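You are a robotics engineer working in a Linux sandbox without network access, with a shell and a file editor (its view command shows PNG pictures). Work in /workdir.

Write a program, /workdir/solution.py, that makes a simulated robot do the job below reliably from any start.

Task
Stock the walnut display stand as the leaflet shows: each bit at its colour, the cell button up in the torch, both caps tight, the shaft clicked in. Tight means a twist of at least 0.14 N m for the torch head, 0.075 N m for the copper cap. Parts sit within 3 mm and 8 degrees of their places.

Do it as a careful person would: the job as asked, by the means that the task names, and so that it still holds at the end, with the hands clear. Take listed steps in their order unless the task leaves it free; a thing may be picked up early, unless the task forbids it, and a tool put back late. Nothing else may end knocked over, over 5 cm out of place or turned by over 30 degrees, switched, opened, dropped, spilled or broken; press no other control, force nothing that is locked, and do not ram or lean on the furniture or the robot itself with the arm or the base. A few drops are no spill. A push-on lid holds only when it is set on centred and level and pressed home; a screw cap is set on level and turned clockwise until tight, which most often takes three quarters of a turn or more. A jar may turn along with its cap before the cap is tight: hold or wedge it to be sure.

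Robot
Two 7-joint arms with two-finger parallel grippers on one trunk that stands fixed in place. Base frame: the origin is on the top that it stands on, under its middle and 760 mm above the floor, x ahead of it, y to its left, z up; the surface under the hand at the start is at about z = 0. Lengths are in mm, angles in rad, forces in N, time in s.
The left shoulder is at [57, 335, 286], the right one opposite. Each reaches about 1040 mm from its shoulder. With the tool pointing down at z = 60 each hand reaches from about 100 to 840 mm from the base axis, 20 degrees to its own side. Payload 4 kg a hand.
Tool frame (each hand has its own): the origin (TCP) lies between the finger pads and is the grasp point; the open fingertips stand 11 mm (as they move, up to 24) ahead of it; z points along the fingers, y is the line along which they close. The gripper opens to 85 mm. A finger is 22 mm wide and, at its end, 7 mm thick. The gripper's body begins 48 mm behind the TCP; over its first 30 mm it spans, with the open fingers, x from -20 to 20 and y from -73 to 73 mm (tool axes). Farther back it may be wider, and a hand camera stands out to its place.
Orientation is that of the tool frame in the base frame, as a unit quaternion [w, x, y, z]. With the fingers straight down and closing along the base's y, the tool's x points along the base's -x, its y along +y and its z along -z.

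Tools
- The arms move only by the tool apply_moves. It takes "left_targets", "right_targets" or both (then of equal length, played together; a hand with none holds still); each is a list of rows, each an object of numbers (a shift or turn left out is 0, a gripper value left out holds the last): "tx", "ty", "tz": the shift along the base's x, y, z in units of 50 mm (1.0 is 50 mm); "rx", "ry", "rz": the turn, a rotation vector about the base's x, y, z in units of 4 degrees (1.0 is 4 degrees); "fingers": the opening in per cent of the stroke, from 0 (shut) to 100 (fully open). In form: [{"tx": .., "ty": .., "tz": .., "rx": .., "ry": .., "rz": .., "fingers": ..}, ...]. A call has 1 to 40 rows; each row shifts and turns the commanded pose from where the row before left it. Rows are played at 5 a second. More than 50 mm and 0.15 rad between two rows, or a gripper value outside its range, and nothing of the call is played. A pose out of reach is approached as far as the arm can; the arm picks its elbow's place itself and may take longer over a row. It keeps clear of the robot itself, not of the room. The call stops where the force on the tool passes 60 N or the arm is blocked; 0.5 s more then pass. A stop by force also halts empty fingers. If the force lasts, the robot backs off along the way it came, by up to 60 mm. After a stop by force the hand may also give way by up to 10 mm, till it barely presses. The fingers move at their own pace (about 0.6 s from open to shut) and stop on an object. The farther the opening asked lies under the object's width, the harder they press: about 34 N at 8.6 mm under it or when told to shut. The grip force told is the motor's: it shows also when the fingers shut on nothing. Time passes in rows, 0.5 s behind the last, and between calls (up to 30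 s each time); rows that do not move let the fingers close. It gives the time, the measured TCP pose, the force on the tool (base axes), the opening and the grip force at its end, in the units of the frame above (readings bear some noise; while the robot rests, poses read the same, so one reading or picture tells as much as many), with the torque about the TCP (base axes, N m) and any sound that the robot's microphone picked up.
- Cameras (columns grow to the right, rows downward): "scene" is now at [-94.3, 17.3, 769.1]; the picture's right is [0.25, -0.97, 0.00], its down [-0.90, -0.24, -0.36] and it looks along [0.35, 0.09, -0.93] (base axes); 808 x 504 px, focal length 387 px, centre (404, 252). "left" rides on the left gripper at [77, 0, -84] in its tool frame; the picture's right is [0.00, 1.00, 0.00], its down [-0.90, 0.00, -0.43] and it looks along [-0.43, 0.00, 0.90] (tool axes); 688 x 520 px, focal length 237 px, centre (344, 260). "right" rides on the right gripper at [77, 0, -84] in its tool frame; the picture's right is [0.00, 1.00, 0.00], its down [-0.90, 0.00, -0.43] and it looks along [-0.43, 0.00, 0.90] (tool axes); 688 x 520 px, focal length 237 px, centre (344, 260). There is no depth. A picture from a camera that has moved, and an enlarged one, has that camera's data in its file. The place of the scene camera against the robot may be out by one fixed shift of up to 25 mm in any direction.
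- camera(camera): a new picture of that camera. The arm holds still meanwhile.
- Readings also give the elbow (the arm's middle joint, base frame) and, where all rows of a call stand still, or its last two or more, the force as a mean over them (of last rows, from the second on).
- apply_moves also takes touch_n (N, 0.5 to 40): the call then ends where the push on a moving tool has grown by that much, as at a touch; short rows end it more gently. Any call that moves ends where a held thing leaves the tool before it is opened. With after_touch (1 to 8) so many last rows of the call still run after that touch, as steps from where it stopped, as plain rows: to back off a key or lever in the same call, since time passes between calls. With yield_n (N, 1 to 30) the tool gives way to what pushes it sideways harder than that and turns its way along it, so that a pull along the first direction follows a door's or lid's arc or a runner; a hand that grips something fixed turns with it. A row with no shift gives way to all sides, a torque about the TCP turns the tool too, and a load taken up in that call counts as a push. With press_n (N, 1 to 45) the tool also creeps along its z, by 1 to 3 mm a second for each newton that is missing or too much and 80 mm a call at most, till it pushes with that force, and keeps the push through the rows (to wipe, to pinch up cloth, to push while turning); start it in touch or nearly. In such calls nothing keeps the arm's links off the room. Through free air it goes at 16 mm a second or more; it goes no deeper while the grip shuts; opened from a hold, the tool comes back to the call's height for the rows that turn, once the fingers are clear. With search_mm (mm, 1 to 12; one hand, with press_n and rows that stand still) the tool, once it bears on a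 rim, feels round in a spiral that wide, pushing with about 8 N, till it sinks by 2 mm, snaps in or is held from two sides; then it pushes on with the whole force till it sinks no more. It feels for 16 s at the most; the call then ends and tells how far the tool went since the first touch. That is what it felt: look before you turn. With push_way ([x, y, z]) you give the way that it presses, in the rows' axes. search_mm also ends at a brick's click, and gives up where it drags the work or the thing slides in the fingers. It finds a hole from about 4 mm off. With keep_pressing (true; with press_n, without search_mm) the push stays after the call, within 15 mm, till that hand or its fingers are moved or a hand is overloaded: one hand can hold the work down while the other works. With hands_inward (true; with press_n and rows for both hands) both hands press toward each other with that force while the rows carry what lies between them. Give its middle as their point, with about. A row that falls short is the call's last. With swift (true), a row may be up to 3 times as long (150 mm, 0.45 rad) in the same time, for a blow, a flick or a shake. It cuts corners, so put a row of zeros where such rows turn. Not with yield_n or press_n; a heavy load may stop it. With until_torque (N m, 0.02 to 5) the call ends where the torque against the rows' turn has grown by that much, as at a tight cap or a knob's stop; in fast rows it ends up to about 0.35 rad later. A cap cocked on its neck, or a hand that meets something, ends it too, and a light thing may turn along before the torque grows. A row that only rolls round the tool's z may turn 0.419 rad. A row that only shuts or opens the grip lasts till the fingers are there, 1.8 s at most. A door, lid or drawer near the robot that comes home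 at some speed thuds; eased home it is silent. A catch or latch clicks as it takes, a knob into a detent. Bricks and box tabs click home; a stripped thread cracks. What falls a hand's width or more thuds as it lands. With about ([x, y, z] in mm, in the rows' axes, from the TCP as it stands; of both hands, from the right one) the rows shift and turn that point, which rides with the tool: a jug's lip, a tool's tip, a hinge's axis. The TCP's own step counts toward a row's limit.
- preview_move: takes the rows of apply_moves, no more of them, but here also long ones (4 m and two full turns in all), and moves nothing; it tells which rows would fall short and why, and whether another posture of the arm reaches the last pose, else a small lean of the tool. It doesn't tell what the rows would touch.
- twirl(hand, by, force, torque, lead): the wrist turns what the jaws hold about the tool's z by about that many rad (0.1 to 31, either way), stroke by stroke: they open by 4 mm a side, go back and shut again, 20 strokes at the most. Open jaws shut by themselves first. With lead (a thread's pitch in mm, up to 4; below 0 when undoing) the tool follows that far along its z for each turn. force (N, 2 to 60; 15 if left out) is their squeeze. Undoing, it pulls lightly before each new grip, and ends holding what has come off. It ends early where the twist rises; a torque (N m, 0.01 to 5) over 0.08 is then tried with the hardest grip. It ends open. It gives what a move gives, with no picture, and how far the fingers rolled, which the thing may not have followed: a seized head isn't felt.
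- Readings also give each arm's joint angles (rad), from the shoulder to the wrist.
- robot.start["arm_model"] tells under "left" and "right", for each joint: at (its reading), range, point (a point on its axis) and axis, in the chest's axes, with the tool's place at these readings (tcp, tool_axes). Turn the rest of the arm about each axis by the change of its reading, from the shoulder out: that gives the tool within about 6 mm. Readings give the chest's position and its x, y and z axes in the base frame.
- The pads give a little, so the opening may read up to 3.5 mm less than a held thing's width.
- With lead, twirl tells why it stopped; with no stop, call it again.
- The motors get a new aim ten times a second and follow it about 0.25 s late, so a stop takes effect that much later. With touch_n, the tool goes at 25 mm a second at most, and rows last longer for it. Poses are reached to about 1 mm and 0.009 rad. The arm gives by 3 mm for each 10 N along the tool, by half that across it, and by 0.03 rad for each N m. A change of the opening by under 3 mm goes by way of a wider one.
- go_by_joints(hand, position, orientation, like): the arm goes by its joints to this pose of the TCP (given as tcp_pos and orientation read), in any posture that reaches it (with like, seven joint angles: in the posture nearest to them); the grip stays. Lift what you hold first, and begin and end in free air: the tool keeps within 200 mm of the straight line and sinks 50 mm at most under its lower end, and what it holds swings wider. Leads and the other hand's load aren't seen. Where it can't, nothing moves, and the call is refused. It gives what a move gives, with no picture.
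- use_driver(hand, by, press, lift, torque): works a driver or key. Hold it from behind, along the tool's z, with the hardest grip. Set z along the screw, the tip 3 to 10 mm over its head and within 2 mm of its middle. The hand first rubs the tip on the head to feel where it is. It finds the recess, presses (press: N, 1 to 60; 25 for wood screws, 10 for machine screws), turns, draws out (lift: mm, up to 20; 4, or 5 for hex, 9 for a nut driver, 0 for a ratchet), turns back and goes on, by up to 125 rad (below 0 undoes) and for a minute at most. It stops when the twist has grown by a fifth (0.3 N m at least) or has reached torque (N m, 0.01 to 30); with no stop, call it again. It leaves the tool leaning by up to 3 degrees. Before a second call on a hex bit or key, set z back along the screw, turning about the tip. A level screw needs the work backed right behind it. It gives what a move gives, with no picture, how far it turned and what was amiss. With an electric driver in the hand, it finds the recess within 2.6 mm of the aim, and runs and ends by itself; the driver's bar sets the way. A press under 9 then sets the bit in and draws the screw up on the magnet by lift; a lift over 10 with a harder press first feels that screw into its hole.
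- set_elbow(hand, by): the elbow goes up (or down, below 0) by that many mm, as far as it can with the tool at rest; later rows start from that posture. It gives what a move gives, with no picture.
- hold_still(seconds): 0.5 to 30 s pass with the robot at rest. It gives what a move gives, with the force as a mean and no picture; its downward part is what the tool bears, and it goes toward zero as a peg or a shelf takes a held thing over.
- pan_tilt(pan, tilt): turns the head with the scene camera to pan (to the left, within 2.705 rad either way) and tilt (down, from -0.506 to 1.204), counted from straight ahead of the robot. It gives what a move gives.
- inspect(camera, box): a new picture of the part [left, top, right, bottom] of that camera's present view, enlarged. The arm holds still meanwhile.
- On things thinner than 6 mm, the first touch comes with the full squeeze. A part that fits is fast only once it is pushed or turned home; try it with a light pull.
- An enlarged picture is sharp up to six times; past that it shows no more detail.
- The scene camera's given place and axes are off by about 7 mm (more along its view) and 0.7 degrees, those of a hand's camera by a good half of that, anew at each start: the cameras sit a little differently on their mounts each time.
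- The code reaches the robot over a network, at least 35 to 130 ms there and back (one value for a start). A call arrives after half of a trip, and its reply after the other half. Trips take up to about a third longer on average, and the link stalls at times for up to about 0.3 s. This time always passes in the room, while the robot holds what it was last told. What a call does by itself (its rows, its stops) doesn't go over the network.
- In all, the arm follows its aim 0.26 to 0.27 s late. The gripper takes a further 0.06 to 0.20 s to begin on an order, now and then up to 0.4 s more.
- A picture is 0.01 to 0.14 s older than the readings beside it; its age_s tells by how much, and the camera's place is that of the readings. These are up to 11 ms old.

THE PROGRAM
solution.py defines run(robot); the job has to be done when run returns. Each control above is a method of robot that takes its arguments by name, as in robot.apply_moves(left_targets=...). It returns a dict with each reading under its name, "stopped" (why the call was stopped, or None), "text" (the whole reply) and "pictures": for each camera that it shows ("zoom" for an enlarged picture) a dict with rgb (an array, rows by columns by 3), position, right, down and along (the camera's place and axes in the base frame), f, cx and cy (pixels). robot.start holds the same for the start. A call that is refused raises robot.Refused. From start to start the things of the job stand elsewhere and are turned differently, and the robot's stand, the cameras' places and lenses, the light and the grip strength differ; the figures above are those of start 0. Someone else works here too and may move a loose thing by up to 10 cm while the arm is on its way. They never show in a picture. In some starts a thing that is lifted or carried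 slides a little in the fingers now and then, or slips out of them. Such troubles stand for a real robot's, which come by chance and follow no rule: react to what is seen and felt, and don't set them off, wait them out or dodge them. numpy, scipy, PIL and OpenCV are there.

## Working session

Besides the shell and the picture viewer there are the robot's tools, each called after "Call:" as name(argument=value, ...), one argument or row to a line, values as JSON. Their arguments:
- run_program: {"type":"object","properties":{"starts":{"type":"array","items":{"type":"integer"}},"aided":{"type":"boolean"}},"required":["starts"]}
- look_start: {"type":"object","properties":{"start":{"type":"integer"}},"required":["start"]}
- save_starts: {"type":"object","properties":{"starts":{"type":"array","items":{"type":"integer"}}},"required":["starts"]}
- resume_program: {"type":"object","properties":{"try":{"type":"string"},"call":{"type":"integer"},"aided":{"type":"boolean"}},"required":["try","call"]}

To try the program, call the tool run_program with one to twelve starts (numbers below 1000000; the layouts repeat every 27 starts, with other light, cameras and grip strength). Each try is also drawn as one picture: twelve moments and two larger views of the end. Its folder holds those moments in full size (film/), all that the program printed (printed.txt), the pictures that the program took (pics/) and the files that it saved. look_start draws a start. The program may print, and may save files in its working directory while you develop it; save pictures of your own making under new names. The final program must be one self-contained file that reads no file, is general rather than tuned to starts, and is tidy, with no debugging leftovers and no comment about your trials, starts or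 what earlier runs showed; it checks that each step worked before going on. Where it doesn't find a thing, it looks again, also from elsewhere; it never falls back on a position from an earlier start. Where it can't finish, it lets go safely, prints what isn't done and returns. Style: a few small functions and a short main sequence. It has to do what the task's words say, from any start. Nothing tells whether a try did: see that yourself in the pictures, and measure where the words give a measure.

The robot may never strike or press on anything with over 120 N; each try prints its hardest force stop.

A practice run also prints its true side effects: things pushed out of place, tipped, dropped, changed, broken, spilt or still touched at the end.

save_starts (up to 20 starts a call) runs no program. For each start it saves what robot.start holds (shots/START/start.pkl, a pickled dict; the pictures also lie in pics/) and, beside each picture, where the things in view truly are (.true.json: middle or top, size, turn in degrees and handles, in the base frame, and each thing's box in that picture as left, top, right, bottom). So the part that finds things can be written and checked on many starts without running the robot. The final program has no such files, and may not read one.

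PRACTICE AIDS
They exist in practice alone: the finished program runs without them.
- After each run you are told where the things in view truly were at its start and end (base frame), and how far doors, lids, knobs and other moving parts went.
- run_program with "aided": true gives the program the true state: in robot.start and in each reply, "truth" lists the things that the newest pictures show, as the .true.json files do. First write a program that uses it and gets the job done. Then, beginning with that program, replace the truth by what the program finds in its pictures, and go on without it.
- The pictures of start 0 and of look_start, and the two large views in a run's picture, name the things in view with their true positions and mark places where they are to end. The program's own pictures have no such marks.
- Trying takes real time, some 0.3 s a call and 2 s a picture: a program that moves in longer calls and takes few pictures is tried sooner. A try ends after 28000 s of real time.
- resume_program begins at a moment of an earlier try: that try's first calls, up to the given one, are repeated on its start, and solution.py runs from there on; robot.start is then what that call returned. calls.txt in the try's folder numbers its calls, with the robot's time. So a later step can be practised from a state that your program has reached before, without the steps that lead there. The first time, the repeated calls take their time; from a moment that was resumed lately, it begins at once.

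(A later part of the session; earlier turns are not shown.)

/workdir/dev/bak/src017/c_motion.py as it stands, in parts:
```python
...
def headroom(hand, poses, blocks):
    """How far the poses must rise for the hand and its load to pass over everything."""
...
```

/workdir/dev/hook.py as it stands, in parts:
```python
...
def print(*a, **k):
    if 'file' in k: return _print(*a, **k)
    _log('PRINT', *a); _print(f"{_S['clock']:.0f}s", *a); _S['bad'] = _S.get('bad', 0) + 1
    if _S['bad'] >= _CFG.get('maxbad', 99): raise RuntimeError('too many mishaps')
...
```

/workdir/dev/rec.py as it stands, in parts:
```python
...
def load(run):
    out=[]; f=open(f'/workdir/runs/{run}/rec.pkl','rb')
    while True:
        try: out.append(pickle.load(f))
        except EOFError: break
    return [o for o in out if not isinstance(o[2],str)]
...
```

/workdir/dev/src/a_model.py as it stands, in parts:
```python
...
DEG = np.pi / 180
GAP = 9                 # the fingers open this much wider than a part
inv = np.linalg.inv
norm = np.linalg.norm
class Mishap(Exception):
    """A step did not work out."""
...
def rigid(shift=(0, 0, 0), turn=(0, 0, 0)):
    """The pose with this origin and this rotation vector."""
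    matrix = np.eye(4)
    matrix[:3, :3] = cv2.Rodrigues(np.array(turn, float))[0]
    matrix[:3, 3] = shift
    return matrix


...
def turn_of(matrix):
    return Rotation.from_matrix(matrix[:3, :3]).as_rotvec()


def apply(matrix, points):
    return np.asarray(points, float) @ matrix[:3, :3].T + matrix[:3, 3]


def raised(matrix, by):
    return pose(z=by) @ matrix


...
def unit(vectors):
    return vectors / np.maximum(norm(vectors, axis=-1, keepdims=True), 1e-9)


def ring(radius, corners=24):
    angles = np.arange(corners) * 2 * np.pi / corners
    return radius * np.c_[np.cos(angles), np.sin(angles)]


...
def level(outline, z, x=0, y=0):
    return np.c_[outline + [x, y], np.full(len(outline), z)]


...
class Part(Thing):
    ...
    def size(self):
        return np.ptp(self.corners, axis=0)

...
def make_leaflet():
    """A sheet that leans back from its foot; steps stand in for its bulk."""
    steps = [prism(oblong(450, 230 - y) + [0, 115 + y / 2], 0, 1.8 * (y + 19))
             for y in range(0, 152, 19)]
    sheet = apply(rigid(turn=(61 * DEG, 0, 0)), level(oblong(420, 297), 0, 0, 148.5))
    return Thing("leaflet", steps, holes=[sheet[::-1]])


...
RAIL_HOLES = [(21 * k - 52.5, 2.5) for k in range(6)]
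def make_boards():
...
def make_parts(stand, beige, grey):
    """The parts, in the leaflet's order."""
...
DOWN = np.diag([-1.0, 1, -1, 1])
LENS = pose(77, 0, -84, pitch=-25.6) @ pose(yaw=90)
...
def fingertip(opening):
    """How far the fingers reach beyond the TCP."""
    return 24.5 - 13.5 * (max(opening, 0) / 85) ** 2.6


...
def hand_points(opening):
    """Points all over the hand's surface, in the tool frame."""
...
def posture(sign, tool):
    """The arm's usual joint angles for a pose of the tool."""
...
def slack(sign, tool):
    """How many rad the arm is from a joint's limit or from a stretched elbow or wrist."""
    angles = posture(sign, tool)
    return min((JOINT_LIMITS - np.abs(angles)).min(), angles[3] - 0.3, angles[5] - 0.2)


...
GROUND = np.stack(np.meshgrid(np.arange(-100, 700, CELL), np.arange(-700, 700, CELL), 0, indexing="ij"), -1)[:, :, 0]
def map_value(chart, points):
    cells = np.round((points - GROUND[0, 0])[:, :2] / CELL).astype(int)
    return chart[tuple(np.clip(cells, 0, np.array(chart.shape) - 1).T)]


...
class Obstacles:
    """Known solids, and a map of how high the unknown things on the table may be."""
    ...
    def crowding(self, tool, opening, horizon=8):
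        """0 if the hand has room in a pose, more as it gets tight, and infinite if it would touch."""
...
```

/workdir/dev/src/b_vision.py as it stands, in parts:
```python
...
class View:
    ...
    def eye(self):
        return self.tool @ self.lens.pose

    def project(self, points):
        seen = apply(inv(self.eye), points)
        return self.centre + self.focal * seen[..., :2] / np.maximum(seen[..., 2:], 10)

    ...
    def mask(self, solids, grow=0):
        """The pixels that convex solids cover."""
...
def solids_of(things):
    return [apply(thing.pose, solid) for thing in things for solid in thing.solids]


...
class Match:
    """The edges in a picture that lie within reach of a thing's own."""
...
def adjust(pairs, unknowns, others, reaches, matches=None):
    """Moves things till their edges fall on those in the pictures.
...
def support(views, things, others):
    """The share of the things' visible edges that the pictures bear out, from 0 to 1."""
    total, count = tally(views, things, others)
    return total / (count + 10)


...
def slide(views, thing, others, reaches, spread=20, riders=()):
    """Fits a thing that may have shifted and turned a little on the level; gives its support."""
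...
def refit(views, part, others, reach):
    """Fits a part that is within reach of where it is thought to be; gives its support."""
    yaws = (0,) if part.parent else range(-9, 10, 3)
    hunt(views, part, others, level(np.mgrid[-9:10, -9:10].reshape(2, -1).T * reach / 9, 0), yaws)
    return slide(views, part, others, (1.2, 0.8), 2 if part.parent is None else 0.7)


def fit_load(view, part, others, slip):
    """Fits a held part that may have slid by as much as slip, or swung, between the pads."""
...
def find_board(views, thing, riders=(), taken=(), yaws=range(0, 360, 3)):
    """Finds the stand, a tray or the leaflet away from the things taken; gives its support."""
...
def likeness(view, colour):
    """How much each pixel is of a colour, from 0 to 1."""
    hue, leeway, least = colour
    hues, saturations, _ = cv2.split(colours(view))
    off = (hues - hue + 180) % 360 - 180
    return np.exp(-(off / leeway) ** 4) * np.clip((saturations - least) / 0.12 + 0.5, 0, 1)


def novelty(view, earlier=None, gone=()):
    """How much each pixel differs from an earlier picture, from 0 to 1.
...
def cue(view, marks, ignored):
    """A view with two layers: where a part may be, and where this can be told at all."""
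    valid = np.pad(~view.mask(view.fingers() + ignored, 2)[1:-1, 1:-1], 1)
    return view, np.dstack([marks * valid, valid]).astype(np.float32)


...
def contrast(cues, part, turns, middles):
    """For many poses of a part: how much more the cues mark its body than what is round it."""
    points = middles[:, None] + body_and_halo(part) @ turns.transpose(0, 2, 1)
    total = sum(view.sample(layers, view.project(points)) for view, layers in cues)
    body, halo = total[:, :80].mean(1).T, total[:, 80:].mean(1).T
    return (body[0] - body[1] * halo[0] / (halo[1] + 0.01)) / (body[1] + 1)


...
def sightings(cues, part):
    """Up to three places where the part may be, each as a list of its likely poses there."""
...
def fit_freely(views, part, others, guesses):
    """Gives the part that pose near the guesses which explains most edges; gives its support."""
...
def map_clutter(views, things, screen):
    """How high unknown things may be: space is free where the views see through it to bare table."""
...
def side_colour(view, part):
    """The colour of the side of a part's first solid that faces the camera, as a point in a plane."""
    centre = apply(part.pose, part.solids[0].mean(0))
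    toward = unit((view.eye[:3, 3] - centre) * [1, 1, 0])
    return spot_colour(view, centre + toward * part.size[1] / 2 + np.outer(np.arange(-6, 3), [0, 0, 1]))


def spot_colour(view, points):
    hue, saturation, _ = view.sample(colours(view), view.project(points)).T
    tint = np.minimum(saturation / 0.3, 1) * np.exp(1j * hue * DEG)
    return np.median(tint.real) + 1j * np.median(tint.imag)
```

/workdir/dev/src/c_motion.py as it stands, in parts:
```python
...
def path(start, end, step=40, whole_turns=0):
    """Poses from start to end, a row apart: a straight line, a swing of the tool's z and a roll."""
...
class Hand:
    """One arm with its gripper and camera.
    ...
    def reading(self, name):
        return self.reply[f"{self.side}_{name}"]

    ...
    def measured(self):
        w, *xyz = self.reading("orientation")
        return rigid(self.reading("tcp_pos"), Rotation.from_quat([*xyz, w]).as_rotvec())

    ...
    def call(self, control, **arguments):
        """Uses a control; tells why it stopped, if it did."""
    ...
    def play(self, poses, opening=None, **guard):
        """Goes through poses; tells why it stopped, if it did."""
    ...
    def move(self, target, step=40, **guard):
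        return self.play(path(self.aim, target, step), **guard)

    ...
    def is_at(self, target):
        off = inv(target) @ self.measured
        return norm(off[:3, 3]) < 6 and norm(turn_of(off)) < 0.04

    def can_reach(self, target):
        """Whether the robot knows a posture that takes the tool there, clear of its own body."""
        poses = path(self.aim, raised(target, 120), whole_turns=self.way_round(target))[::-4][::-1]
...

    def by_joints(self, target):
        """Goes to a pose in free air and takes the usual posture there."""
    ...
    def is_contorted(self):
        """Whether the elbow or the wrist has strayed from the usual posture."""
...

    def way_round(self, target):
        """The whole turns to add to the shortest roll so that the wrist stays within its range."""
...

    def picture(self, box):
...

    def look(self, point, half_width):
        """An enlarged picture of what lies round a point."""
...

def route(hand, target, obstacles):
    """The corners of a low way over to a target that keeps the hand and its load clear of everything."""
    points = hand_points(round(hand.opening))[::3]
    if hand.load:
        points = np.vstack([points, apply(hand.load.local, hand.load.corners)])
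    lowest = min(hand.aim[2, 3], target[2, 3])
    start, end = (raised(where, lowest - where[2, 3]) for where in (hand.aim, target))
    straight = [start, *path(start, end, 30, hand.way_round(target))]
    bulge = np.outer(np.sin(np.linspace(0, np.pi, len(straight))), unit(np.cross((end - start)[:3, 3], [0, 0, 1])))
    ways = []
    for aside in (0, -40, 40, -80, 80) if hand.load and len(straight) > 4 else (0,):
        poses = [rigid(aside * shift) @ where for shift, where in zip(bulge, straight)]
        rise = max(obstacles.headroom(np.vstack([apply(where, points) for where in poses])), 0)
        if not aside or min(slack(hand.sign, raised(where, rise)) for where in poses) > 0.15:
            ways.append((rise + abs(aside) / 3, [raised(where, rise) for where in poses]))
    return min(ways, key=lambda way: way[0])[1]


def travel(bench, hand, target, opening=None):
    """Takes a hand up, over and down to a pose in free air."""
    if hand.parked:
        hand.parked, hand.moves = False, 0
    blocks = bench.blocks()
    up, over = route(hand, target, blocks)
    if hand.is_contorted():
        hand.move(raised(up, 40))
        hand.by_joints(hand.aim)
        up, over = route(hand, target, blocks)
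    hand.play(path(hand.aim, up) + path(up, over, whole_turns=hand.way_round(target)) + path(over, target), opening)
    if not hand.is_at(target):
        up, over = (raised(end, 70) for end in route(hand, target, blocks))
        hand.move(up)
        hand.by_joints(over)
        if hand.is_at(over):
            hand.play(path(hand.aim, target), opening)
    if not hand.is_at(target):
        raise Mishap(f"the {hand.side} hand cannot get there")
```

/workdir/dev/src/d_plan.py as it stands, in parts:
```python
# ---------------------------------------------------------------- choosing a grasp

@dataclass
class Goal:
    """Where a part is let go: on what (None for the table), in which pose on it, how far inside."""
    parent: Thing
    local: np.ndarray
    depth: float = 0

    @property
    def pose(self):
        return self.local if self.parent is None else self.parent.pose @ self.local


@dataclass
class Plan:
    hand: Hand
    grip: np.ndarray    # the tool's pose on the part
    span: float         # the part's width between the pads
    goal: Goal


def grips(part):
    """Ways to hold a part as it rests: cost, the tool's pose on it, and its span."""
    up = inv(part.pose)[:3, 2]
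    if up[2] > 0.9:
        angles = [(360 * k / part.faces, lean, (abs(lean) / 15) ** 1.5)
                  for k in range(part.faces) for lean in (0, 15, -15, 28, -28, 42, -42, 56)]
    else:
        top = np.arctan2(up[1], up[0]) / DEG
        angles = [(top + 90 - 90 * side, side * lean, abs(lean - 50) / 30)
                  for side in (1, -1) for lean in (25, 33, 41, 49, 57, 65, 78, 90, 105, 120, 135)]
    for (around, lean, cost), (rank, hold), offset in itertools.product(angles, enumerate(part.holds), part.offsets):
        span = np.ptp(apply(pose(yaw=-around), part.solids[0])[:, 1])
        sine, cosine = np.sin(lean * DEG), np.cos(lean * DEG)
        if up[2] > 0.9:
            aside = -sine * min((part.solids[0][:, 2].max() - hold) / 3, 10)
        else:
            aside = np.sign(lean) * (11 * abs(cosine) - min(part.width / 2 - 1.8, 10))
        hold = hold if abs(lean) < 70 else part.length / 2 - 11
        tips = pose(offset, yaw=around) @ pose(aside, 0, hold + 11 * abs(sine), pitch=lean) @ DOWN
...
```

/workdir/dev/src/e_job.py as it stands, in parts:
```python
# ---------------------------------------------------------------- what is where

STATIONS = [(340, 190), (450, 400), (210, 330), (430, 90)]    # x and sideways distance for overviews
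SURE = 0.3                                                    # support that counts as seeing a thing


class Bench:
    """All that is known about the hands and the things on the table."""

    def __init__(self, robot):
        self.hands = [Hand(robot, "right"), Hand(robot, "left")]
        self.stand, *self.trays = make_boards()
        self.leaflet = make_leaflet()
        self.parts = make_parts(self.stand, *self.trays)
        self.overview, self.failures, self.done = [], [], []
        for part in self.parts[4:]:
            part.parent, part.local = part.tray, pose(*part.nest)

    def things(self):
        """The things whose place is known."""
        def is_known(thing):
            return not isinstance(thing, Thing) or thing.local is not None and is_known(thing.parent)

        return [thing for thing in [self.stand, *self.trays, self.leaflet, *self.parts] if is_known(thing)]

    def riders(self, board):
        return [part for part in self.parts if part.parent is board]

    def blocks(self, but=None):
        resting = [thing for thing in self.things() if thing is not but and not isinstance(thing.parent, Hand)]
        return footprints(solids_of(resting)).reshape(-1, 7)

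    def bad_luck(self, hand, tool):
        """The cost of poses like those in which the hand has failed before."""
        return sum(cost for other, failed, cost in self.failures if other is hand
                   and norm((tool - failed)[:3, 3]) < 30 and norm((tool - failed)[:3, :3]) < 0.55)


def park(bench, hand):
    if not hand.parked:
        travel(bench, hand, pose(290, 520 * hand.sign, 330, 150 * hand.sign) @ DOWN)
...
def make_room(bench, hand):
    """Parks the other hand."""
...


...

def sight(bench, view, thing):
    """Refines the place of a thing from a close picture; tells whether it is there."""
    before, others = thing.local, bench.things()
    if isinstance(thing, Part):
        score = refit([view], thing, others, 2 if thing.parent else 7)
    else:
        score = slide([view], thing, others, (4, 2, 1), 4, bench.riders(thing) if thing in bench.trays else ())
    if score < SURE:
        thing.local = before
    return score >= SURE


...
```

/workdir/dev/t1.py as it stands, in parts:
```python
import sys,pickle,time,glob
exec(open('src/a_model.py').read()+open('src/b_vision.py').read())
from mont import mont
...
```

```bash
cd /workdir/dev; python3 - <<'E'
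p='src/c_motion.py'; s=open(p).read()
i=s.index('def route(')
s=s[:i]+'''def route(hand, target, obstacles):
    """Poses along a low way over to a target that keeps the hand and its load clear of everything."""
    points = hand_points(round(hand.opening))[::3]
    if hand.load:
        points = np.vstack([points, apply(hand.load.local, hand.load.corners)])
    heights = np.array([hand.aim[2, 3], target[2, 3]])
    start, end = raised(hand.aim, heights.min() - heights[0]), raised(target, heights.min() - heights[1])
    straight = [start, *path(start, end, 30 if hand.load else 38, hand.way_round(target))]
    shares, sideways = np.linspace(0, 1, len(straight)), unit(np.cross((end - start)[:3, 3], [0, 0, 1]))
    ways = []
    for bulge in (0, -40, 40, -80, 80) if hand.load and len(straight) > 4 else (0,):
        poses = [rigid(bulge * np.sin(np.pi * share) * sideways) @ where for share, where in zip(shares, straight)]
        rise = obstacles.headroom(np.vstack([apply(where, points) for where in poses]))
        rises = np.interp(shares, (0, 1), np.maximum(heights - heights.min(), rise))
        poses = [raised(where, by) for where, by in zip(poses, rises)]
        if not bulge or min(slack(hand.sign, where) for where in poses) > 0.15:
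            ways.append((max(rise, 0) + abs(bulge) / 3, poses))
    return min(ways, key=lambda way: way[0])[1]


def travel(bench, hand, target, opening=None):
    """Takes a hand up, over and down to a pose in free air."""
    if hand.parked:
        hand.parked, hand.moves = False, 0
    obstacles = bench.obstacles()
    if hand.is_contorted():
        hand.move(raised(route(hand, target, obstacles)[0], 70))
        hand.by_joints(hand.aim)
    corners = [hand.aim, *route(hand, target, obstacles), target]
    hand.play([where for start, end in zip(corners, corners[1:]) for where in path(start, end, 45)], opening)
    if not hand.is_at(target):
        way = route(hand, target, obstacles)
        up, over = (raised(end, max(way[0][2, 3], way[-1][2, 3]) + 90 - end[2, 3]) for end in (hand.aim, target))
        hand.move(up)
        hand.by_joints(over)
        if hand.is_at(over):
            hand.play(path(hand.aim, target), opening)
    if not hand.is_at(target):
        bench.failures.append((hand, target, 10))
        raise Mishap(f"the {hand.side} hand cannot get there")


'''
open(p,'w').write(s)

open('src/d_plan.py','w').write('''# ---------------------------------------------------------------- choosing a grasp

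LEANS = 0, 15, -15, 28, -28, 42, -42, 56    # of the tool, for a part that stays the same way up
TIPPING_LEANS = 25, 35, 45, 55, 65          # for one that is turned a quarter over on its way


@dataclass
class Goal:
    """Where a part is to rest: on what (None for the table) and in which pose on it."""
    parent: Thing
    local: np.ndarray
    depth: float = 0    # how far it is put in
    drop: float = 0     # how much farther it slides in when let go
    cost: float = 0

    @property
    def pose(self):
        """The part's pose when it is let go."""
        return raised(self.local if self.parent is None else self.parent.pose @ self.local, self.drop)


@dataclass
class Grip:
    tool: np.ndarray    # the tool's pose on the part
    span: float         # the part's width between the pads
    up: np.ndarray      # the part's own direction that is up when it is put down
    cost: float


@dataclass
class Plan:
    hand: Hand
    grip: Grip
    goal: Goal
    cost: float


def grip_frames(part):
    """Frames on a part whose z is up as it rests, and along whose y the fingers can close."""
    up = part.pose[2, :3]
    if abs(up[2]) > 0.75:
        return [pose(pitch=0 if up[2] > 0 else 180) @ pose(yaw=360 * k / part.faces) for k in range(part.faces)]
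    step = {2: 90, 6: 30, 24: 0.1}[part.faces]
    side = pose(yaw=step * round(np.arctan2(up[1], up[0]) / DEG / step), pitch=90)
    return [side @ pose(yaw=yaw) for yaw in (0, 90, 180, 270)]


def tip_level(corners, reach):
    """Where along an axis the fingertips end: by reach past the part's middle, or just short of its end."""
    low, middle = corners.min(), (corners.min() + corners.max()) / 2
    return max(low + 0.4 + 0.15 * (middle - low), middle - reach)


def keeping_holds(part, frame, corners):
    """Holds that keep a part the same way up: x and z of the fingertips' middle, lean and cost."""
    seated = frame[:3, 2] @ part.seated_up > 0.9
    holds = part.holds if seated else [tip_level(corners[:, 2], 9)]
    top = apply(inv(frame), part.solids[0])[:, 2].max()
    middle = (corners[:, 0].min() + corners[:, 0].max()) / 2
    for lean, (rank, hold), offset in itertools.product(LEANS, enumerate(holds), part.offsets if seated else [0]):
        sine = np.sin(lean * DEG)
        x = middle + offset - sine * min((top - hold) / 3, 10)
        yield x, hold + 11 * abs(sine), lean, 0.7 * rank + abs(offset) / 30


def tipping_holds(part, frame, corners, side):
    """The same for holds that tip a part over till the frame's x, or its opposite, is up."""
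    along = side * corners[:, 0]
    touching = along[corners[:, 1] > corners[:, 1].max() - 0.2]
    for lean in TIPPING_LEANS:
        sine, cosine = np.sin(lean * DEG), np.cos(lean * DEG)
        low = tip_level(corners[:, 2], 22 * sine)
        bite = (corners[:, 2].min() + corners[:, 2].max()) / 2 - low
        holds = [*part.holds, part.depth + 1.5] if side * frame[2, 0] > 0.9 else []
        for hold in [*holds, tip_level(along, 22 * cosine)]:
            covered = hold + 22 * cosine + bite * np.array([-cosine / sine, sine / cosine])
            overlap = min(covered[1], touching.max()) - max(covered[0], touching.min())
            if overlap > -0.5:
                yield side * (hold + 11 * cosine), low + 11 * sine, side * lean, 8 / (overlap + 2)


def grips(part):
    """The ways to hold a part as it rests, the best first."""
    found = []
    for frame in grip_frames(part):
        corners = apply(inv(frame), part.corners)
        span, y = np.ptp(corners[:, 1]), (corners[:, 1].min() + corners[:, 1].max()) / 2
        kinds = [(frame[:3, 2], keeping_holds(part, frame, corners))]
        if frame[:3, 2] @ part.seated_up < 0.9:
            kinds += [(side * frame[:3, 0], tipping_holds(part, frame, corners, side)) for side in (1, -1)]
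        for up, holds in kinds if span < 72 else ():
            for x, z, lean, cost in holds:
                tool = frame @ pose(x, y, z, pitch=lean) @ DOWN @ pose(z=-fingertip(span))
                leans = np.arccos(np.clip(-np.array([part.pose[2, :3], up]) @ tool[:3, 2], -1, 1)) / DEG
                found.append(Grip(tool, span, up, cost + np.mean((leans / 15) ** 1.5) + span / 20))
    return sorted(found, key=lambda grip: grip.cost)


def strain(hand, tool):
    """0 if the arm takes a pose with ease, more as it gets awkward, and infinite if it cannot."""
    free = min(slack(hand.sign, tool), slack(hand.sign, raised(tool, 90)) + 0.05)
    return np.inf if free < 0.12 else 5 * max(0.45 - free, 0) + max(-hand.sign * tool[1, 3] - 30, 0) / 100


class Planner:
    """Weighs the ways to move one part while all else stays where it is."""

    def __init__(self, bench, part):
        self.bench, self.part, self.obstacles, self.costs = bench, part, bench.obstacles(but=part), {}

    def cost_at(self, hand, tool, span):
        key = hand.side, round(span), np.round(tool * [30, 30, 30, 1.5]).astype(int).tobytes()
        if key not in self.costs:
            cost = strain(hand, tool)
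            self.costs[key] = cost if cost == np.inf else cost + self.obstacles.crowding(tool, span + GAP)
        return self.costs[key] + self.bench.bad_luck(hand, tool)

    def best(self, goals):
        """The easiest way to take the part to one of the goals; None if there is none."""
        best, least, goals = None, np.inf, sorted(goals, key=lambda goal: goal.cost)
        ends = np.reshape([goal.pose for goal in goals], (-1, 4, 4))
        for grip, hand in itertools.product(grips(self.part), self.bench.hands):
            pick, cost, fitting = self.part.pose @ grip.tool, grip.cost + hand.parked, ends[:, 2, :3] @ grip.up > 0.99
            if not fitting.any() or cost + goals[0].cost >= least or self.cost_at(hand, pick, grip.span) == np.inf:
                continue
            wrist = posture(hand.sign, pick)[6]
            cost += self.cost_at(hand, pick, grip.span) + 0.2 * abs(wrist - hand.reading("joint angles")[6])
            for goal, put in zip(itertools.compress(goals, fitting), ends[fitting] @ grip.tool):
                if cost + goal.cost < least and cost + goal.cost + self.cost_at(hand, put, grip.span) < least:
                    total = cost + goal.cost + self.cost_at(hand, put, grip.span)
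                    total += 0.2 * abs(wrist - posture(hand.sign, put)[6])
                    if total < least:
                        best, least = Plan(hand, grip, goal, total), total
        return best

    def seats(self):
        """The seat in each way round; failing that, the part may be let go once it is a third in."""
        part = self.part
        ways = [(part.depth, part.drop, 0)] + [(part.depth / 3, part.drop + part.depth * 2 / 3, 8)] * (part.depth > 5)
        return [Goal(part.holder, pose(*part.seat) @ pose(yaw=360 * k / part.turns), *way)
                for way in ways for k in range(part.turns)]

    def rests(self):
        """Poses in which the part could be set down on bare table, or back in its nest."""
        part, room = self.part, self.obstacles.room()
        frames = [frame for frame in grip_frames(part)[:4] if np.ptp(part.corners @ frame[:3, 1]) < 72]
        ups = [frame[:3, axis] * side for frame in frames[:1 if abs(part.pose[2, 2]) > 0.75 else 2]
               for axis, side in ((2, 1), (0, 1), (0, -1))]
        for up, spot in itertools.product(np.unique(np.round(ups, 5) + 0, axis=0), list(free_spots(room, part))):
            turn = rigid(turn=Rotation.align_vectors([[0, 0, 1]], [up])[0].as_rotvec()) @ rigid(-part.centre)
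            corners = apply(turn, part.corners)
            standing = raised(turn, -corners[:, 2].min())
            slender = np.ptp(corners[:, 2]) / np.ptp(corners[:, :2], axis=0).min()
            for yaw in range(0, 360, 30) if slender < 8.3 and up @ part.seated_up > -0.5 or slender < 1.2 else ():
                where = pose(*spot, yaw) @ standing
                if map_value(room, apply(where, [*part.corners, part.centre])).min() > 9:
                    yield Goal(None, where, cost=slender ** 2 / 8)
        yield Goal(part.tray, pose(*part.nest), 19 - apply(pose(*part.nest), part.corners)[:, 2].min())

    def detours(self):
        """The rests in each way round, with the cost of going on from them to the seat."""
        part, origin, goals, seats = self.part, (self.part.parent, self.part.local), [], self.seats()
        for rest in list(self.rests()):
            part.parent, part.local = rest.parent, rest.local
            onward = self.best(seats)
            cost = rest.cost + 4 + (onward.cost if onward else 60 - 20 * part.pose[2, :3] @ part.seated_up)
            goals += [Goal(rest.parent, rest.local @ pose(yaw=360 * k / part.faces), rest.depth, cost=cost)
                      for k in range(part.faces)]
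        part.parent, part.local = origin
        return goals


def free_spots(room, part, count=6):
    """Bare places on the table, those at a handy distance from the robot first."""
    merit = np.minimum(room, 60) - np.abs(GROUND[..., 0] - 320) / 8 - norm(GROUND - part.middle, axis=2) / 30
    merit[(room < 25) | (np.abs(GROUND[..., 1]) > 480)] = -np.inf
    while count and merit.max() > -np.inf:
        spot, count = GROUND[np.unravel_index(merit.argmax(), merit.shape)], count - 1
        merit[norm(GROUND - spot, axis=2) < 90] = -np.inf
        yield spot


def plan_move(bench, part):
    """The easiest move toward the seat whose two ends the robot says that it can reach."""
    planner = Planner(bench, part)
    goals, detours = planner.seats(), None
    for _ in range(15):
        plan = planner.best(goals)
        if detours is None and (plan is None or plan.cost > 22):
            detours = planner.detours()
            goals += detours
            plan = planner.best(goals)
        if plan is None:
            break
        make_room(bench, plan.hand)
        ends = (end @ plan.grip.tool for end in (part.pose, plan.goal.pose))
        beyond = next((tool for tool in ends if not plan.hand.can_reach(tool)), None)
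        if beyond is None:
            return plan
        bench.failures.append((plan.hand, beyond, np.inf))
    raise Mishap(f"no hand can take the {part.name} to its place")


''')
E
```

```text
(no output)
```

```bash
cd /workdir/dev; python3 - <<'E'
def edit(p,pairs):
    s=open(p).read()
    for a,b in pairs:
        assert s.count(a)==1,(p,a,s.count(a))
        s=s.replace(a,b)
    open(p,'w').write(s)
edit('src/a_model.py',[('''    @property
    def seated_up(self):
        """Its own direction that is up when it is in its seat."""
        return pose(*self.seat)[2, :3]
''','''    def upset(self, up):
        """By how many quarter turns it is tipped over when a direction of its own is up."""
        return round(abs(up[2] - pose(*self.seat)[2, 2]))
''')])
edit('src/d_plan.py',[
('''    seated = frame[:3, 2] @ part.seated_up > 0.9
    holds = part.holds if seated else [tip_level(corners[:, 2], 9)]
    top = apply(inv(frame), part.solids[0])[:, 2].max()
    middle = (corners[:, 0].min() + corners[:, 0].max()) / 2
    for lean, (rank, hold), offset in itertools.product(LEANS, enumerate(holds), part.offsets if seated else [0]):
        sine = np.sin(lean * DEG)
        x = middle + offset - sine * min((top - hold) / 3, 10)
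        yield x, hold + 11 * abs(sine), lean, 0.7 * rank + abs(offset) / 30
''','''    holds, offsets = ([tip_level(corners[:, 2], 9)], [0]) if part.upset(frame[:3, 2]) else (part.holds, part.offsets)
    top = corners[corners[:, 1] > corners[:, 1].max() - 0.2, 2].max()
    middle = (corners[:, 0].min() + corners[:, 0].max()) / 2
    for lean, (rank, hold), offset in itertools.product(LEANS, enumerate(holds), offsets):
        sine = np.sin(lean * DEG)
        if hold < top:
            x = middle + offset - sine * min((top - hold) / 3, 10)
            yield x, hold + 11 * abs(sine), lean, 0.7 * rank + abs(offset) / 30
'''),
("        if frame[:3, 2] @ part.seated_up < 0.9:\n","        if part.upset(frame[:3, 2]):\n"),
('''            standing = raised(turn, -corners[:, 2].min())
            slender = np.ptp(corners[:, 2]) / np.ptp(corners[:, :2], axis=0).min()
            for yaw in range(0, 360, 30) if slender < 8.3 and up @ part.seated_up > -0.5 or slender < 1.2 else ():
                where = pose(*spot, yaw) @ standing
                if map_value(room, apply(where, [*part.corners, part.centre])).min() > 9:
                    yield Goal(None, where, cost=slender ** 2 / 8)
''','''            lowest, height = corners[:, 2].min(), np.ptp(corners[:, 2])
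            slender = height / min(cv2.minAreaRect(corners[corners[:, 2] < lowest + height / 2, :2].astype("f"))[1])
            for yaw in range(0, 360, 30) if slender < 8.3 and part.upset(up) <= part.upset(part.pose[2]) else ():
                where = pose(*spot, yaw) @ raised(turn, -lowest)
                if map_value(room, apply(where, [*part.corners, part.centre])).min() > 9:
                    yield Goal(None, where, cost=slender ** 2 / 8)
'''),
("60 - 20 * part.pose[2, :3] @ part.seated_up)","40 + 20 * part.upset(part.pose[2]))"),
])
s=open('src/e_job.py').read()
i=s.index('def sight(')
new='''# ---------------------------------------------------------------- what is where

TOURS = [[(340, 190), (450, 400), (210, 330)],      # x and sideways distance of the hands for overviews
         [(330, 480), (480, 250), (230, 110)]]
SURE = 0.3                                          # support that counts as seeing a thing


class Bench:
    """All that is known about the hands and the things on the table."""

    def __init__(self, robot):
        self.hands = [Hand(robot, "right"), Hand(robot, "left")]
        self.stand, *self.trays = make_boards()
        self.leaflet = make_leaflet()
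        self.parts = make_parts(self.stand, *self.trays)
        self.clutter = np.full(GROUND.shape[:2], 110)
        self.first_views, self.first_solids = [], []
        self.failures, self.done = [], []
        for part in self.parts[4:]:
            part.parent, part.local = part.tray, pose(*part.nest)

    def things(self):
        """The things whose place is known."""
        def is_known(thing):
            return not isinstance(thing, Thing) or thing.local is not None and is_known(thing.parent)

        return [thing for thing in [self.stand, *self.trays, self.leaflet, *self.parts] if is_known(thing)]

    def riders(self, board):
        return [part for part in self.parts if part.parent is board and part.local is not None]

    def obstacles(self, but=None):
        resting = [thing for thing in self.things() if thing is not but and not isinstance(thing.parent, Hand)]
        return Obstacles(solids_of(resting), self.clutter)

    def screen(self):
        """The leaflet's solids, which hide what is behind them."""
        return [] if self.leaflet.local is None else solids_of([self.leaflet])

    def bad_luck(self, hand, tool):
        """The cost of poses like those in or over which the hand has failed before."""
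        return sum(cost for other, failed, cost in self.failures if other is hand
                   and norm((tool - failed)[:2, 3]) < 25 and norm((tool - failed)[:3, :3]) < 0.55)


def park(bench, hand):
    if not hand.parked:
        travel(bench, hand, pose(290, 520 * hand.sign, 330, 150 * hand.sign) @ DOWN)
        hand.parked = True


def make_room(bench, hand):
    """Parks the other hand."""
    park(bench, next(other for other in bench.hands if other is not hand))


def tour(bench, stations):
    """Takes both hands from station to station high over the table; gives each hand as it arrives."""
    for x, y in stations:
        for hand in sorted(bench.hands, key=lambda hand: hand.sign * hand.measured[1, 3]):
            target = pose(x, y * hand.sign, 390) @ DOWN
            if hand.is_contorted():
                hand.move(raised(hand.aim, max(390 - hand.aim[2, 3], 0)))
                hand.by_joints(target)
            travel(bench, hand, target, 85)
        yield from bench.hands


def overviews(bench, stations):
    return [hand.picture((145, 0, 543, 301)) for hand in tour(bench, stations)]


def enlargements(bench, stations, points):
    """For each point, enlarged pictures of it from the stations."""
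    views = [[] for _ in points]
    for hand in tour(bench, stations) if points else ():
        taken = []
        for point, own in zip(points, views):
            x, y, z = apply(inv(hand.pose @ hand.lens.pose), point)
            if abs(x) < 1.1 * z and -z < y < 0.25 * z:
                if not any(np.all(np.abs(view.project(point) - view.centre) < view.size / 5) for view in taken):
                    taken.append(hand.look(point, 100))
                own.append(min(taken, key=lambda view: norm(view.project(point) - view.centre)))
    return views


def close_views(bench, hand):
    """Pictures of the stand from three places, with the wrist turned three ways."""
    x, y = bench.stand.pose[:2, 3]
    make_room(bench, hand)
    views = []
    for wrist, aside in ((2.1, -40), (0, 0), (-2.1, 40), (-1, 0), (1, 40)):
        tools = [pose(max(x, 215), y + aside * hand.sign, 175, yaw) @ pose(30) @ DOWN for yaw in range(0, 360, 10)]
        tool = min(tools, key=lambda tool: abs(posture(hand.sign, tool)[6] - wrist))
        if len(views) < 3 and hand.can_reach(tool):
            travel(bench, hand, tool)
            views.append(hand.picture((165, 40, 523, 311)))
    return views


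def calibrate(bench, views):
    """Learns how each camera sits on its hand from pictures of the stand; tells whether that worked."""
    stand = bench.stand
    if not any(find_board([view], stand) > 1.2 * SURE for view in views):
        return False
    rough, matches = stand.pose, []
    yaws = np.arctan2(rough[1, 0], rough[0, 0]) / DEG + np.arange(-6, 7, 3)
    for view in views + [view for hand in bench.hands for view in close_views(bench, hand)]:
        if find_board([view], stand, yaws=yaws) > SURE and norm((stand.pose - rough)[:3, 3]) < 25:
            matches.append(Match(view, stand, [], 3))
    stand.local = rough
    views = [match.view for match in matches]
    if len(views) < 6:
        return False
    unknowns = [(stand, rigid(rough[:3, 3]), (20, 20, 0, 0, 0, 5))]
    unknowns += [(hand.lens, LENS, (3, 3, 3, 0.5, 0.5, 0.5)) for hand in bench.hands]
    adjust([(view, stand) for view in views], unknowns, [], (15, 3, 2, 1.5, 1), matches)
    if min(support([view], [stand], []) for view in views) > 0.8 * SURE:
        return True
    for hand in bench.hands:
        hand.lens.local = LENS
    return False


def find_boards(bench, views):
    """Confirms or finds the stand, the trays and the leaflet; those not seen become unknown."""
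    taken = []
    for board in [bench.stand, *bench.trays, bench.leaflet]:
        riders = bench.riders(board)
        yaws = range(-110, -69, 2) if board is bench.leaflet else range(0, 360, 3)
        if board.local is None or slide(views, board, riders, (4, 2), 5, riders) < SURE:
            if find_board(views, board, riders, taken, yaws) < SURE:
                board.local = None
                continue
        taken.append(board)
    for hand in bench.hands if bench.leaflet in taken else ():
        sheet = [apply(bench.leaflet.pose, bench.leaflet.holes[0])]
        paper = np.vstack([view.rgb[view.mask(sheet, -5)] for view in views if view.lens is hand.lens])
        if len(paper) > 2000:
            white = np.percentile(paper, 60, axis=0)
            hand.lens.gains = white.mean() / white


def cues_for(bench, part, views, by_change):
    """Marks in the overviews what has changed, or else what has the part's colour or stands out."""
    parts = [thing for thing in bench.things() if isinstance(thing, Part)]
    ignored = solids_of(parts) + bench.screen()
    holes = [apply(board.pose, hole) for board in bench.things() if board not in parts for hole in board.holes]
    if by_change:
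        small = [hole for hole in holes if np.ptp(hole, axis=0).max() < 36]
        return [cue(view, novelty(view, earlier, bench.first_solids), ignored + small)
                for view, earlier in zip(views, bench.first_views)]
    if part.colour:
        return [cue(view, likeness(view, part.colour), ignored) for view in views]
    return [cue(view, novelty(view), ignored + holes) for view in views]


def settle(bench, part):
    """Notes what a part that was found stands on or in, and that it lies flat if it all but does."""
    for parent, place in ((part.holder, part.seat), (part.tray, part.nest)):
        if parent in bench.things():
            off = inv(parent.pose @ pose(*place)) @ part.pose
            if norm((apply(off, part.centre) - part.centre) / [2.5, 2.5, 5]) < 1 and off[2, 2] > 0.98:
                yaw = np.arctan2(off[1, 0], off[0, 0]) / DEG if part.turns == 1 else 0
                if abs(yaw) < 8 or part.faces == 24:
                    part.parent, part.local = parent, pose(*place)
                    return
    up = grip_frames(part)[0][:3, 2]
    if up @ part.pose[2, :3] > np.cos(4 * DEG):
        middle = rigid(part.middle)
        flat = middle @ rigid(turn=np.cross(part.pose[:3, :3] @ up, [0, 0, 1])) @ inv(middle) @ part.pose
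        lowest = apply(flat, part.corners)[:, 2].min()
        floor = min((0, 19, 32), key=lambda z: abs(z - lowest))
        if abs(floor - lowest) < 2.5:
            part.local = raised(flat, floor - lowest)


def search(bench, parts, views, stations, by_change):
    """Looks closely at the places where the overviews suggest each part; the clearest finds come first."""
    leads = []
    for part in parts:
        cues = cues_for(bench, part, views, by_change)
        nest = part.tray.pose @ pose(*part.nest) if part.tray in bench.things() else None
        if not by_change and nest is not None and contrast(cues, part, nest[None, :3, :3], apply(nest, [part.centre])) > 0.2:
            part.parent, part.local = part.tray, pose(*part.nest)
        else:
            leads += [(part, guesses) for guesses in sightings(cues, part)]
    finds, others = [], bench.things()
    points = [apply(guesses[0], part.centre) for part, guesses in leads]
    for (part, guesses), close in zip(leads, enlargements(bench, stations, points)):
        if len(close) > 1:
            finds.append((fit_freely(close, part, others, guesses), part, part.pose))
            part.local = None
    for score, part, where in sorted(finds, key=lambda find: -find[0]):
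        gaps = [norm(other.middle - apply(where, part.centre)) for other in parts if other.local is not None]
        if score > SURE and part.local is None and min(gaps, default=99) > 18:
            part.put(None, where)
            settle(bench, part)


def survey(bench, wanted, views=None):
    """Looks over the table, from further stations too, till the boards and the parts wanted are found."""
    views, stations = views or overviews(bench, TOURS[0]), TOURS[0]
    for attempt in range(0 if bench.first_views else 1, 3):
        if attempt == 2:
            views, stations = views + overviews(bench, TOURS[1]), TOURS[0] + TOURS[1]
        find_boards(bench, views)
        search(bench, [part for part in wanted if part.local is None], views, stations[::-1], attempt == 0)
        missing = [thing.name for thing in [bench.stand, *bench.trays, bench.leaflet, *wanted] if thing.local is None]
        if not missing:
            break
        print("Not seen so far:", ", ".join(missing))
    bench.clutter = map_clutter(views, bench.things(), bench.screen())


def get_bearings(bench):
    """Calibrates the cameras and finds everything, keeping the first pictures to compare later ones with."""
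    for _ in range(3):
        views = overviews(bench, TOURS[0])
        if calibrate(bench, views):
            survey(bench, bench.parts[:4], views)
            bench.first_views = views
            bench.first_solids = solids_of(thing for thing in bench.things() if isinstance(thing, Part))
            return
    raise Mishap("the stand cannot be made out")


def sight(bench, view, thing):
    """Refines the place of a thing from a close picture; tells whether it is there."""
    before, others = thing.local, bench.things()
    if isinstance(thing, Part):
        score = refit([view], thing, others, 2 if thing.parent else 7)
    else:
        score = slide([view], thing, others, (4, 2, 1), 4, bench.riders(thing) if thing in bench.trays else ())
    if score < SURE:
        thing.local = before
    return score >= SURE


def lose(thing):
    thing.parent, thing.local = None, None
    raise Mishap(f"the {thing.name} is not where it was")


def look_down(bench, thing, point):
    """A close picture of a point on a tray or on the rail, which also refines the place of what carries it."""
    point = apply(thing.pose, point)
    hand, board = bench.hands[int(point[1] > 0)], thing.parent or thing
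    tools = [pose(*point[:2], 170, yaw) @ DOWN for yaw in range(0, 360, 30)]
    obstacles = bench.obstacles()
    make_room(bench, hand)
    travel(bench, hand, min(tools, key=lambda tool: strain(hand, tool) + obstacles.crowding(tool, 85)
                            + abs(posture(hand.sign, tool)[6] - hand.reading("joint angles")[6])), 85)
    view = hand.look(point, 100)
    if not sight(bench, view, board):
        lose(board)
    return view


def match_bits(bench, rail):
    """Gives each bit the hole in the rail whose dot has its colour."""
    view = look_down(bench, rail, (0, 0, 16))
    dots = np.array([spot_colour(view, apply(rail.pose, level(ring(1.2), 16, x, -6))) for x, _ in RAIL_HOLES])
    bits = [part for part in bench.parts if part.holder is rail]
    view = look_down(bench, rail.tray, (0, -3, 30))
    bands = [side_colour(view, bit) for bit in bits]
    seen = [support([view], [bit], bench.things()) for bit in bits]
    misfit = np.abs(np.subtract.outer(dots, bands)) - np.outer(1 - np.abs(dots), seen)
    places = [(bit.nest, bit.parent, bit.local) for bit in bits]
    for bit, dot, k in zip(bits, dots, linear_sum_assignment(misfit)[1]):
        bit.nest, bit.parent, bit.local = places[k]
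        bit.colour = (np.angle(dot) / DEG, 20, 0.2) if abs(dot) > 0.5 else None


# ---------------------------------------------------------------- the steps

def hover_over(tool, opening):
    """A pose above a grasp from which the camera sees the part and the fingers are clear of it."""
    lowest = apply(tool, hand_points(round(opening)))[:, 2].min()
    return raised(tool, max(70, 100 - lowest))


def approach(bench, part):
    """Plans, hovers over the part and looks, till the picture bears out the plan."""
    for _ in range(4):
        plan = plan_move(bench, part)
        hand, assumed, span = plan.hand, part.pose, plan.grip.span
        travel(bench, hand, hover_over(assumed @ plan.grip.tool, span), span + GAP + 20)
        view = hand.look(part.middle, 110 if part.parent else 25 + part.size.max() / 2)
        if not sight(bench, view, part.parent or part):
            lose(part.parent or part)
        if support([view], [part], bench.things()) < 0.9 * SURE:
            lose(part)
        moved = inv(assumed) @ part.pose
        if norm(moved[:3, 3]) < 5 and (part.faces == 24 and moved[2, 2] > 0.99 or norm(turn_of(moved)) < 10 * DEG):
            return plan
    raise Mishap(f"the {part.name} cannot be made out")


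def pick(bench, part, plan):
    """Lowers the fingers round the part, feeling for anything in the way, shuts them and lifts."""
    hand, above, tool, span = plan.hand, plan.hand.aim, part.pose @ plan.grip.tool, plan.grip.span
    heights, tips = apply(part.pose, part.corners)[:, 2], apply(tool, hand_points(round(span)))[:, 2].min()
    thin = tips < heights.min() + 1.3
    hand.play(path(hand.aim, raised(tool, heights.max() + 8 - tips), 15), span + GAP)
    hand.move(raised(tool, -1.5 * thin), 2.5 if thin else 5, touch_n=2.5 if thin else 4)
    blocked = hand.pose[2, 3] > tool[2, 3] + 1.8 or not hand.is_at(tool)
    off = (inv(tool) @ hand.pose)[:3, 3] * [0.7, 0, 0.7]
    if not blocked:
        hand.grip(0)
    if blocked or not -4.5 < hand.opening - span < 3.5:
        hand.grip(span + GAP + 4)
        hand.move(raised(hand.aim, above[2, 3] - hand.aim[2, 3]), 15)
        bench.failures.append((hand, tool, 4))
        part.parent, part.local = None, None
        raise Mishap(f"the fingers missed the {part.name}")
    part.parent, part.local = hand, inv(plan.grip.tool @ rigid(off))
    hand.load, hand.span = part, hand.opening
    hand.move(raised(hand.aim, 20), 7)


def take_aim(bench, hand, goal, half_width, slip):
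    """Looks at the load and the goal together; gives the tool's pose that puts the one in the other."""
    mouth = apply(goal.pose, hand.load.centre)
    mouth[2] = apply(goal.pose, hand.load.corners)[:, 2].min() + goal.depth
    view = hand.look(mouth + [0, 0, half_width / 10], half_width)
    if goal.parent and unit(view.eye[:3, 3] - mouth)[2] > 0.5:
        board = goal.parent.parent or goal.parent
        if half_width > 60 and not sight(bench, view, board):
            lose(board)
        if goal.parent is not board:
            sight(bench, view, goal.parent)
    fit_load(view, hand.load, bench.things(), slip)
    return goal.pose @ inv(hand.load.local)


def insert(bench, hand, goal, tool):
    """Lowers the load into its goal. Where it lands on the rim, looks, lifts a little and aims again."""
    part = hand.load
    for aside in [(0, 0)] * 4 + [*ring(1.6, 6), *ring(3, 8)]:
        aimed = pose(*aside) @ tool
        if goal.depth:
            hand.move(raised(aimed, goal.depth + 3), 6)
        hand.move(raised(aimed, -2.5), 2.5 if goal.depth < 30 else 4, touch_n=5)
        if hand.pose[2, 3] - tool[2, 3] < max(goal.depth - 1.4, 0) or not goal.depth:
            break
        if not any(aside):
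            tool = take_aim(bench, hand, goal, 45, 0)
    if goal.depth and (hand.pose[2, 3] - tool[2, 3] > 1.2 or part.force > 15):
        hand.move(raised(aimed, -part.force / 3), 2.5, touch_n=part.force)
    return hand.pose[2, 3] - tool[2, 3] < (max(goal.depth / 3, 1.4) if goal.depth else 5)


def put(bench, part, plan, goal):
    """Carries the part to a goal, puts it in, lets go and draws back."""
    hand = plan.hand
    for _ in range(2):
        travel(bench, hand, raised(goal.pose @ inv(part.local), goal.depth + 20))
        if insert(bench, hand, goal, take_aim(bench, hand, goal, 100, 10)):
            part.parent, part.local, hand.load = goal.parent, goal.local, None
            hand.grip(plan.grip.span + GAP)
            hand.move(hover_over(hand.aim, plan.grip.span), 15)
            return
        hand.move(raised(hand.aim, 10), 10)
    bench.failures.append((hand, hand.aim, 4))
    raise Mishap(f"the {part.name} does not go in")


def carry(bench, part):
    """Takes a part one move nearer to its seat; if that fails, back to where it was."""
    plan = approach(bench, part)
    sunk = solids_of([part.parent])[0][:, 2].max() - apply(part.pose, part.corners)[:, 2].min() if part.parent else 0
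    origin = Goal(part.parent, part.local, sunk * (sunk > 1))
    pick(bench, part, plan)
    try:
        put(bench, part, plan, plan.goal)
    except Mishap:
        if plan.hand.load:
            put(bench, part, plan, origin)
        raise
    support([plan.hand.look(part.middle, 70)], [part], bench.things())


def screw(bench, part):
    """Turns a cap that sits on its neck clockwise till it is tight."""
    obstacles, (span, _, length) = bench.obstacles(but=part), part.size
    grip = pose(z=part.holds[0] + 1) @ DOWN @ pose(z=-fingertip(span))

    def cost(hand, yaw):
        sweep = [part.pose @ pose(yaw=yaw - back) @ grip for back in range(0, 136, 45)]
        wrist = hand.sign * posture(hand.sign, sweep[0])[6]
        return (4 * hand.parked + abs(wrist + 1) + bench.bad_luck(hand, sweep[0])
                + sum(strain(hand, tool) + obstacles.crowding(tool, span + GAP) for tool in sweep))

    hand, yaw = min(itertools.product(bench.hands, range(0, 360, 20)), key=lambda way: cost(*way))
    tool = part.pose @ pose(yaw=yaw) @ grip
    make_room(bench, hand)
    travel(bench, hand, hover_over(tool, span), span + GAP + 4)
    hand.move(raised(tool, length), 20)
    reason = hand.move(tool, 5, touch_n=4)
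    for _ in range(2):
        reason = reason or hand.call("twirl", hand=hand.side, by=24, force=15, torque=part.torque, lead=1.5)
    sunk = tool[2, 3] - hand.measured[2, 3]
    hand.grip(span + GAP + 4)
    hand.move(hover_over(hand.aim, span), 15)
    part.local = raised(part.local, -min(sunk, 4))
    support([hand.look(part.middle, 70)], [part], bench.things())
    if "torque asked for" not in (reason or ""):
        bench.failures.append((hand, tool, 4))
        raise Mishap(f"the {part.name} is not tight")


def stock(bench, part):
    """Gets one part into its place, looking afresh after each mishap."""
    for _ in range(9):
        try:
            if not {part, bench.stand} <= set(bench.things()):
                survey(bench, [part])
            if not {part, bench.stand} <= set(bench.things()):
                return
            if part.parent is not part.holder:
                carry(bench, part)
            if part.parent is part.holder:
                if part.torque:
                    screw(bench, part)
                if part.name == "bit rail":
                    match_bits(bench, part)
                bench.done.append(part)
                return
        except Mishap as mishap:
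            print(f"{part.name}: {mishap}")


def run(robot):
    bench = Bench(robot)
    try:
        get_bearings(bench)
        for part in bench.parts:
            if part.holder is bench.stand or part.holder in bench.done:
                stock(bench, part)
    except Mishap as mishap:
        print(mishap)
    for hand in bench.hands:
        park(bench, hand)
    undone = [part.name for part in bench.parts if part not in bench.done]
    print("Not done: " + ", ".join(undone) if undone else "The stand is stocked.")
'''
open('src/e_job.py','w').write(new)
E
grep -n "press(" src/*.py; python3 -c "
import pickle,json
print(open('/workdir/shots/0/pics/000_right.true.json').read()[:900])"; cat x_peck.py | head -20
```

```text
src/c_motion.py:81:    def press(self, force, **search):
src/d_plan.py:128:            for goal, put in zip(itertools.compress(goals, fitting), ends[fitting] @ grip.tool):
{"time_s": 0.0, "things": [{"name": "walnut display stand", "centre": [248.0, 17.0, 16.0], "size": [260.0, 116.0, 32.0], "yaw": -93.0, "tilt": 0, "foot_top_z": [0.0, 32.0], "box": [384, 0, 637, 113]}, {"name": "torch barrel", "centre": [329.0, -155.0, 41.0], "size": [28.0, 24.0, 71.0], "yaw": -90.0, "tilt": 0, "foot_top_z": [5.0, 76.0], "box": [345, 112, 369, 138]}, {"name": "driver handle", "centre": [313.0, 297.0, 44.0], "size": [24.0, 21.0, 77.0], "yaw": -80.0, "tilt": 0, "foot_top_z": [5.0, 82.0]}, {"name": "copper capsule", "centre": [247.0, -290.0, 26.0], "size": [20.0, 17.0, 51.0], "yaw": 109.0, "tilt": 0, "foot_top_z": [0.0, 51.0], "box": [228, 32, 257, 66]}, {"name": "pocket pen", "centre": [315.0, -227.0, 65.0], "size": [11.0, 11.0, 119.0], "yaw": -90.0, "tilt": 0, "foot_top_z": [5.0, 124.0], "box": [280, 98, 306, 121]}, {"name": "mini pry bar", "centre": [335.0, -255.0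, 55.0],
def experiment(bench):
    part = bench.parts[6]; plan = approach(bench, part); pick(bench, part, plan); hand, goal = plan.hand, plan.goal
    travel(bench, hand, raised(goal.pose @ inv(part.local), goal.depth + 20))
    tool = take_aim(bench, hand, goal, 100, 8); _snap(bench, part)
    rng = np.random.default_rng(1)
    for k in range(44):
        off = np.r_[rng.uniform(-1, 1, 2) * (0.9 if k % 2 else 0.2), 0]; t = rigid(off) @ tool
        hand.move(raised(t, goal.depth + 3), 6)
        hand.move(raised(t, goal.depth - 4), 2.5 if k < 22 else 5, touch_n=3)
        sunk = tool[2, 3] + goal.depth - hand.pose[2, 3]
        v = hand.look(apply(goal.pose, [0, 0, goal.depth + 3]), 25)
        _log('PECK', k, off[:2], 'got', (v.tool - tool)[:2, 3], 'sunk', round(sunk, 1))
```

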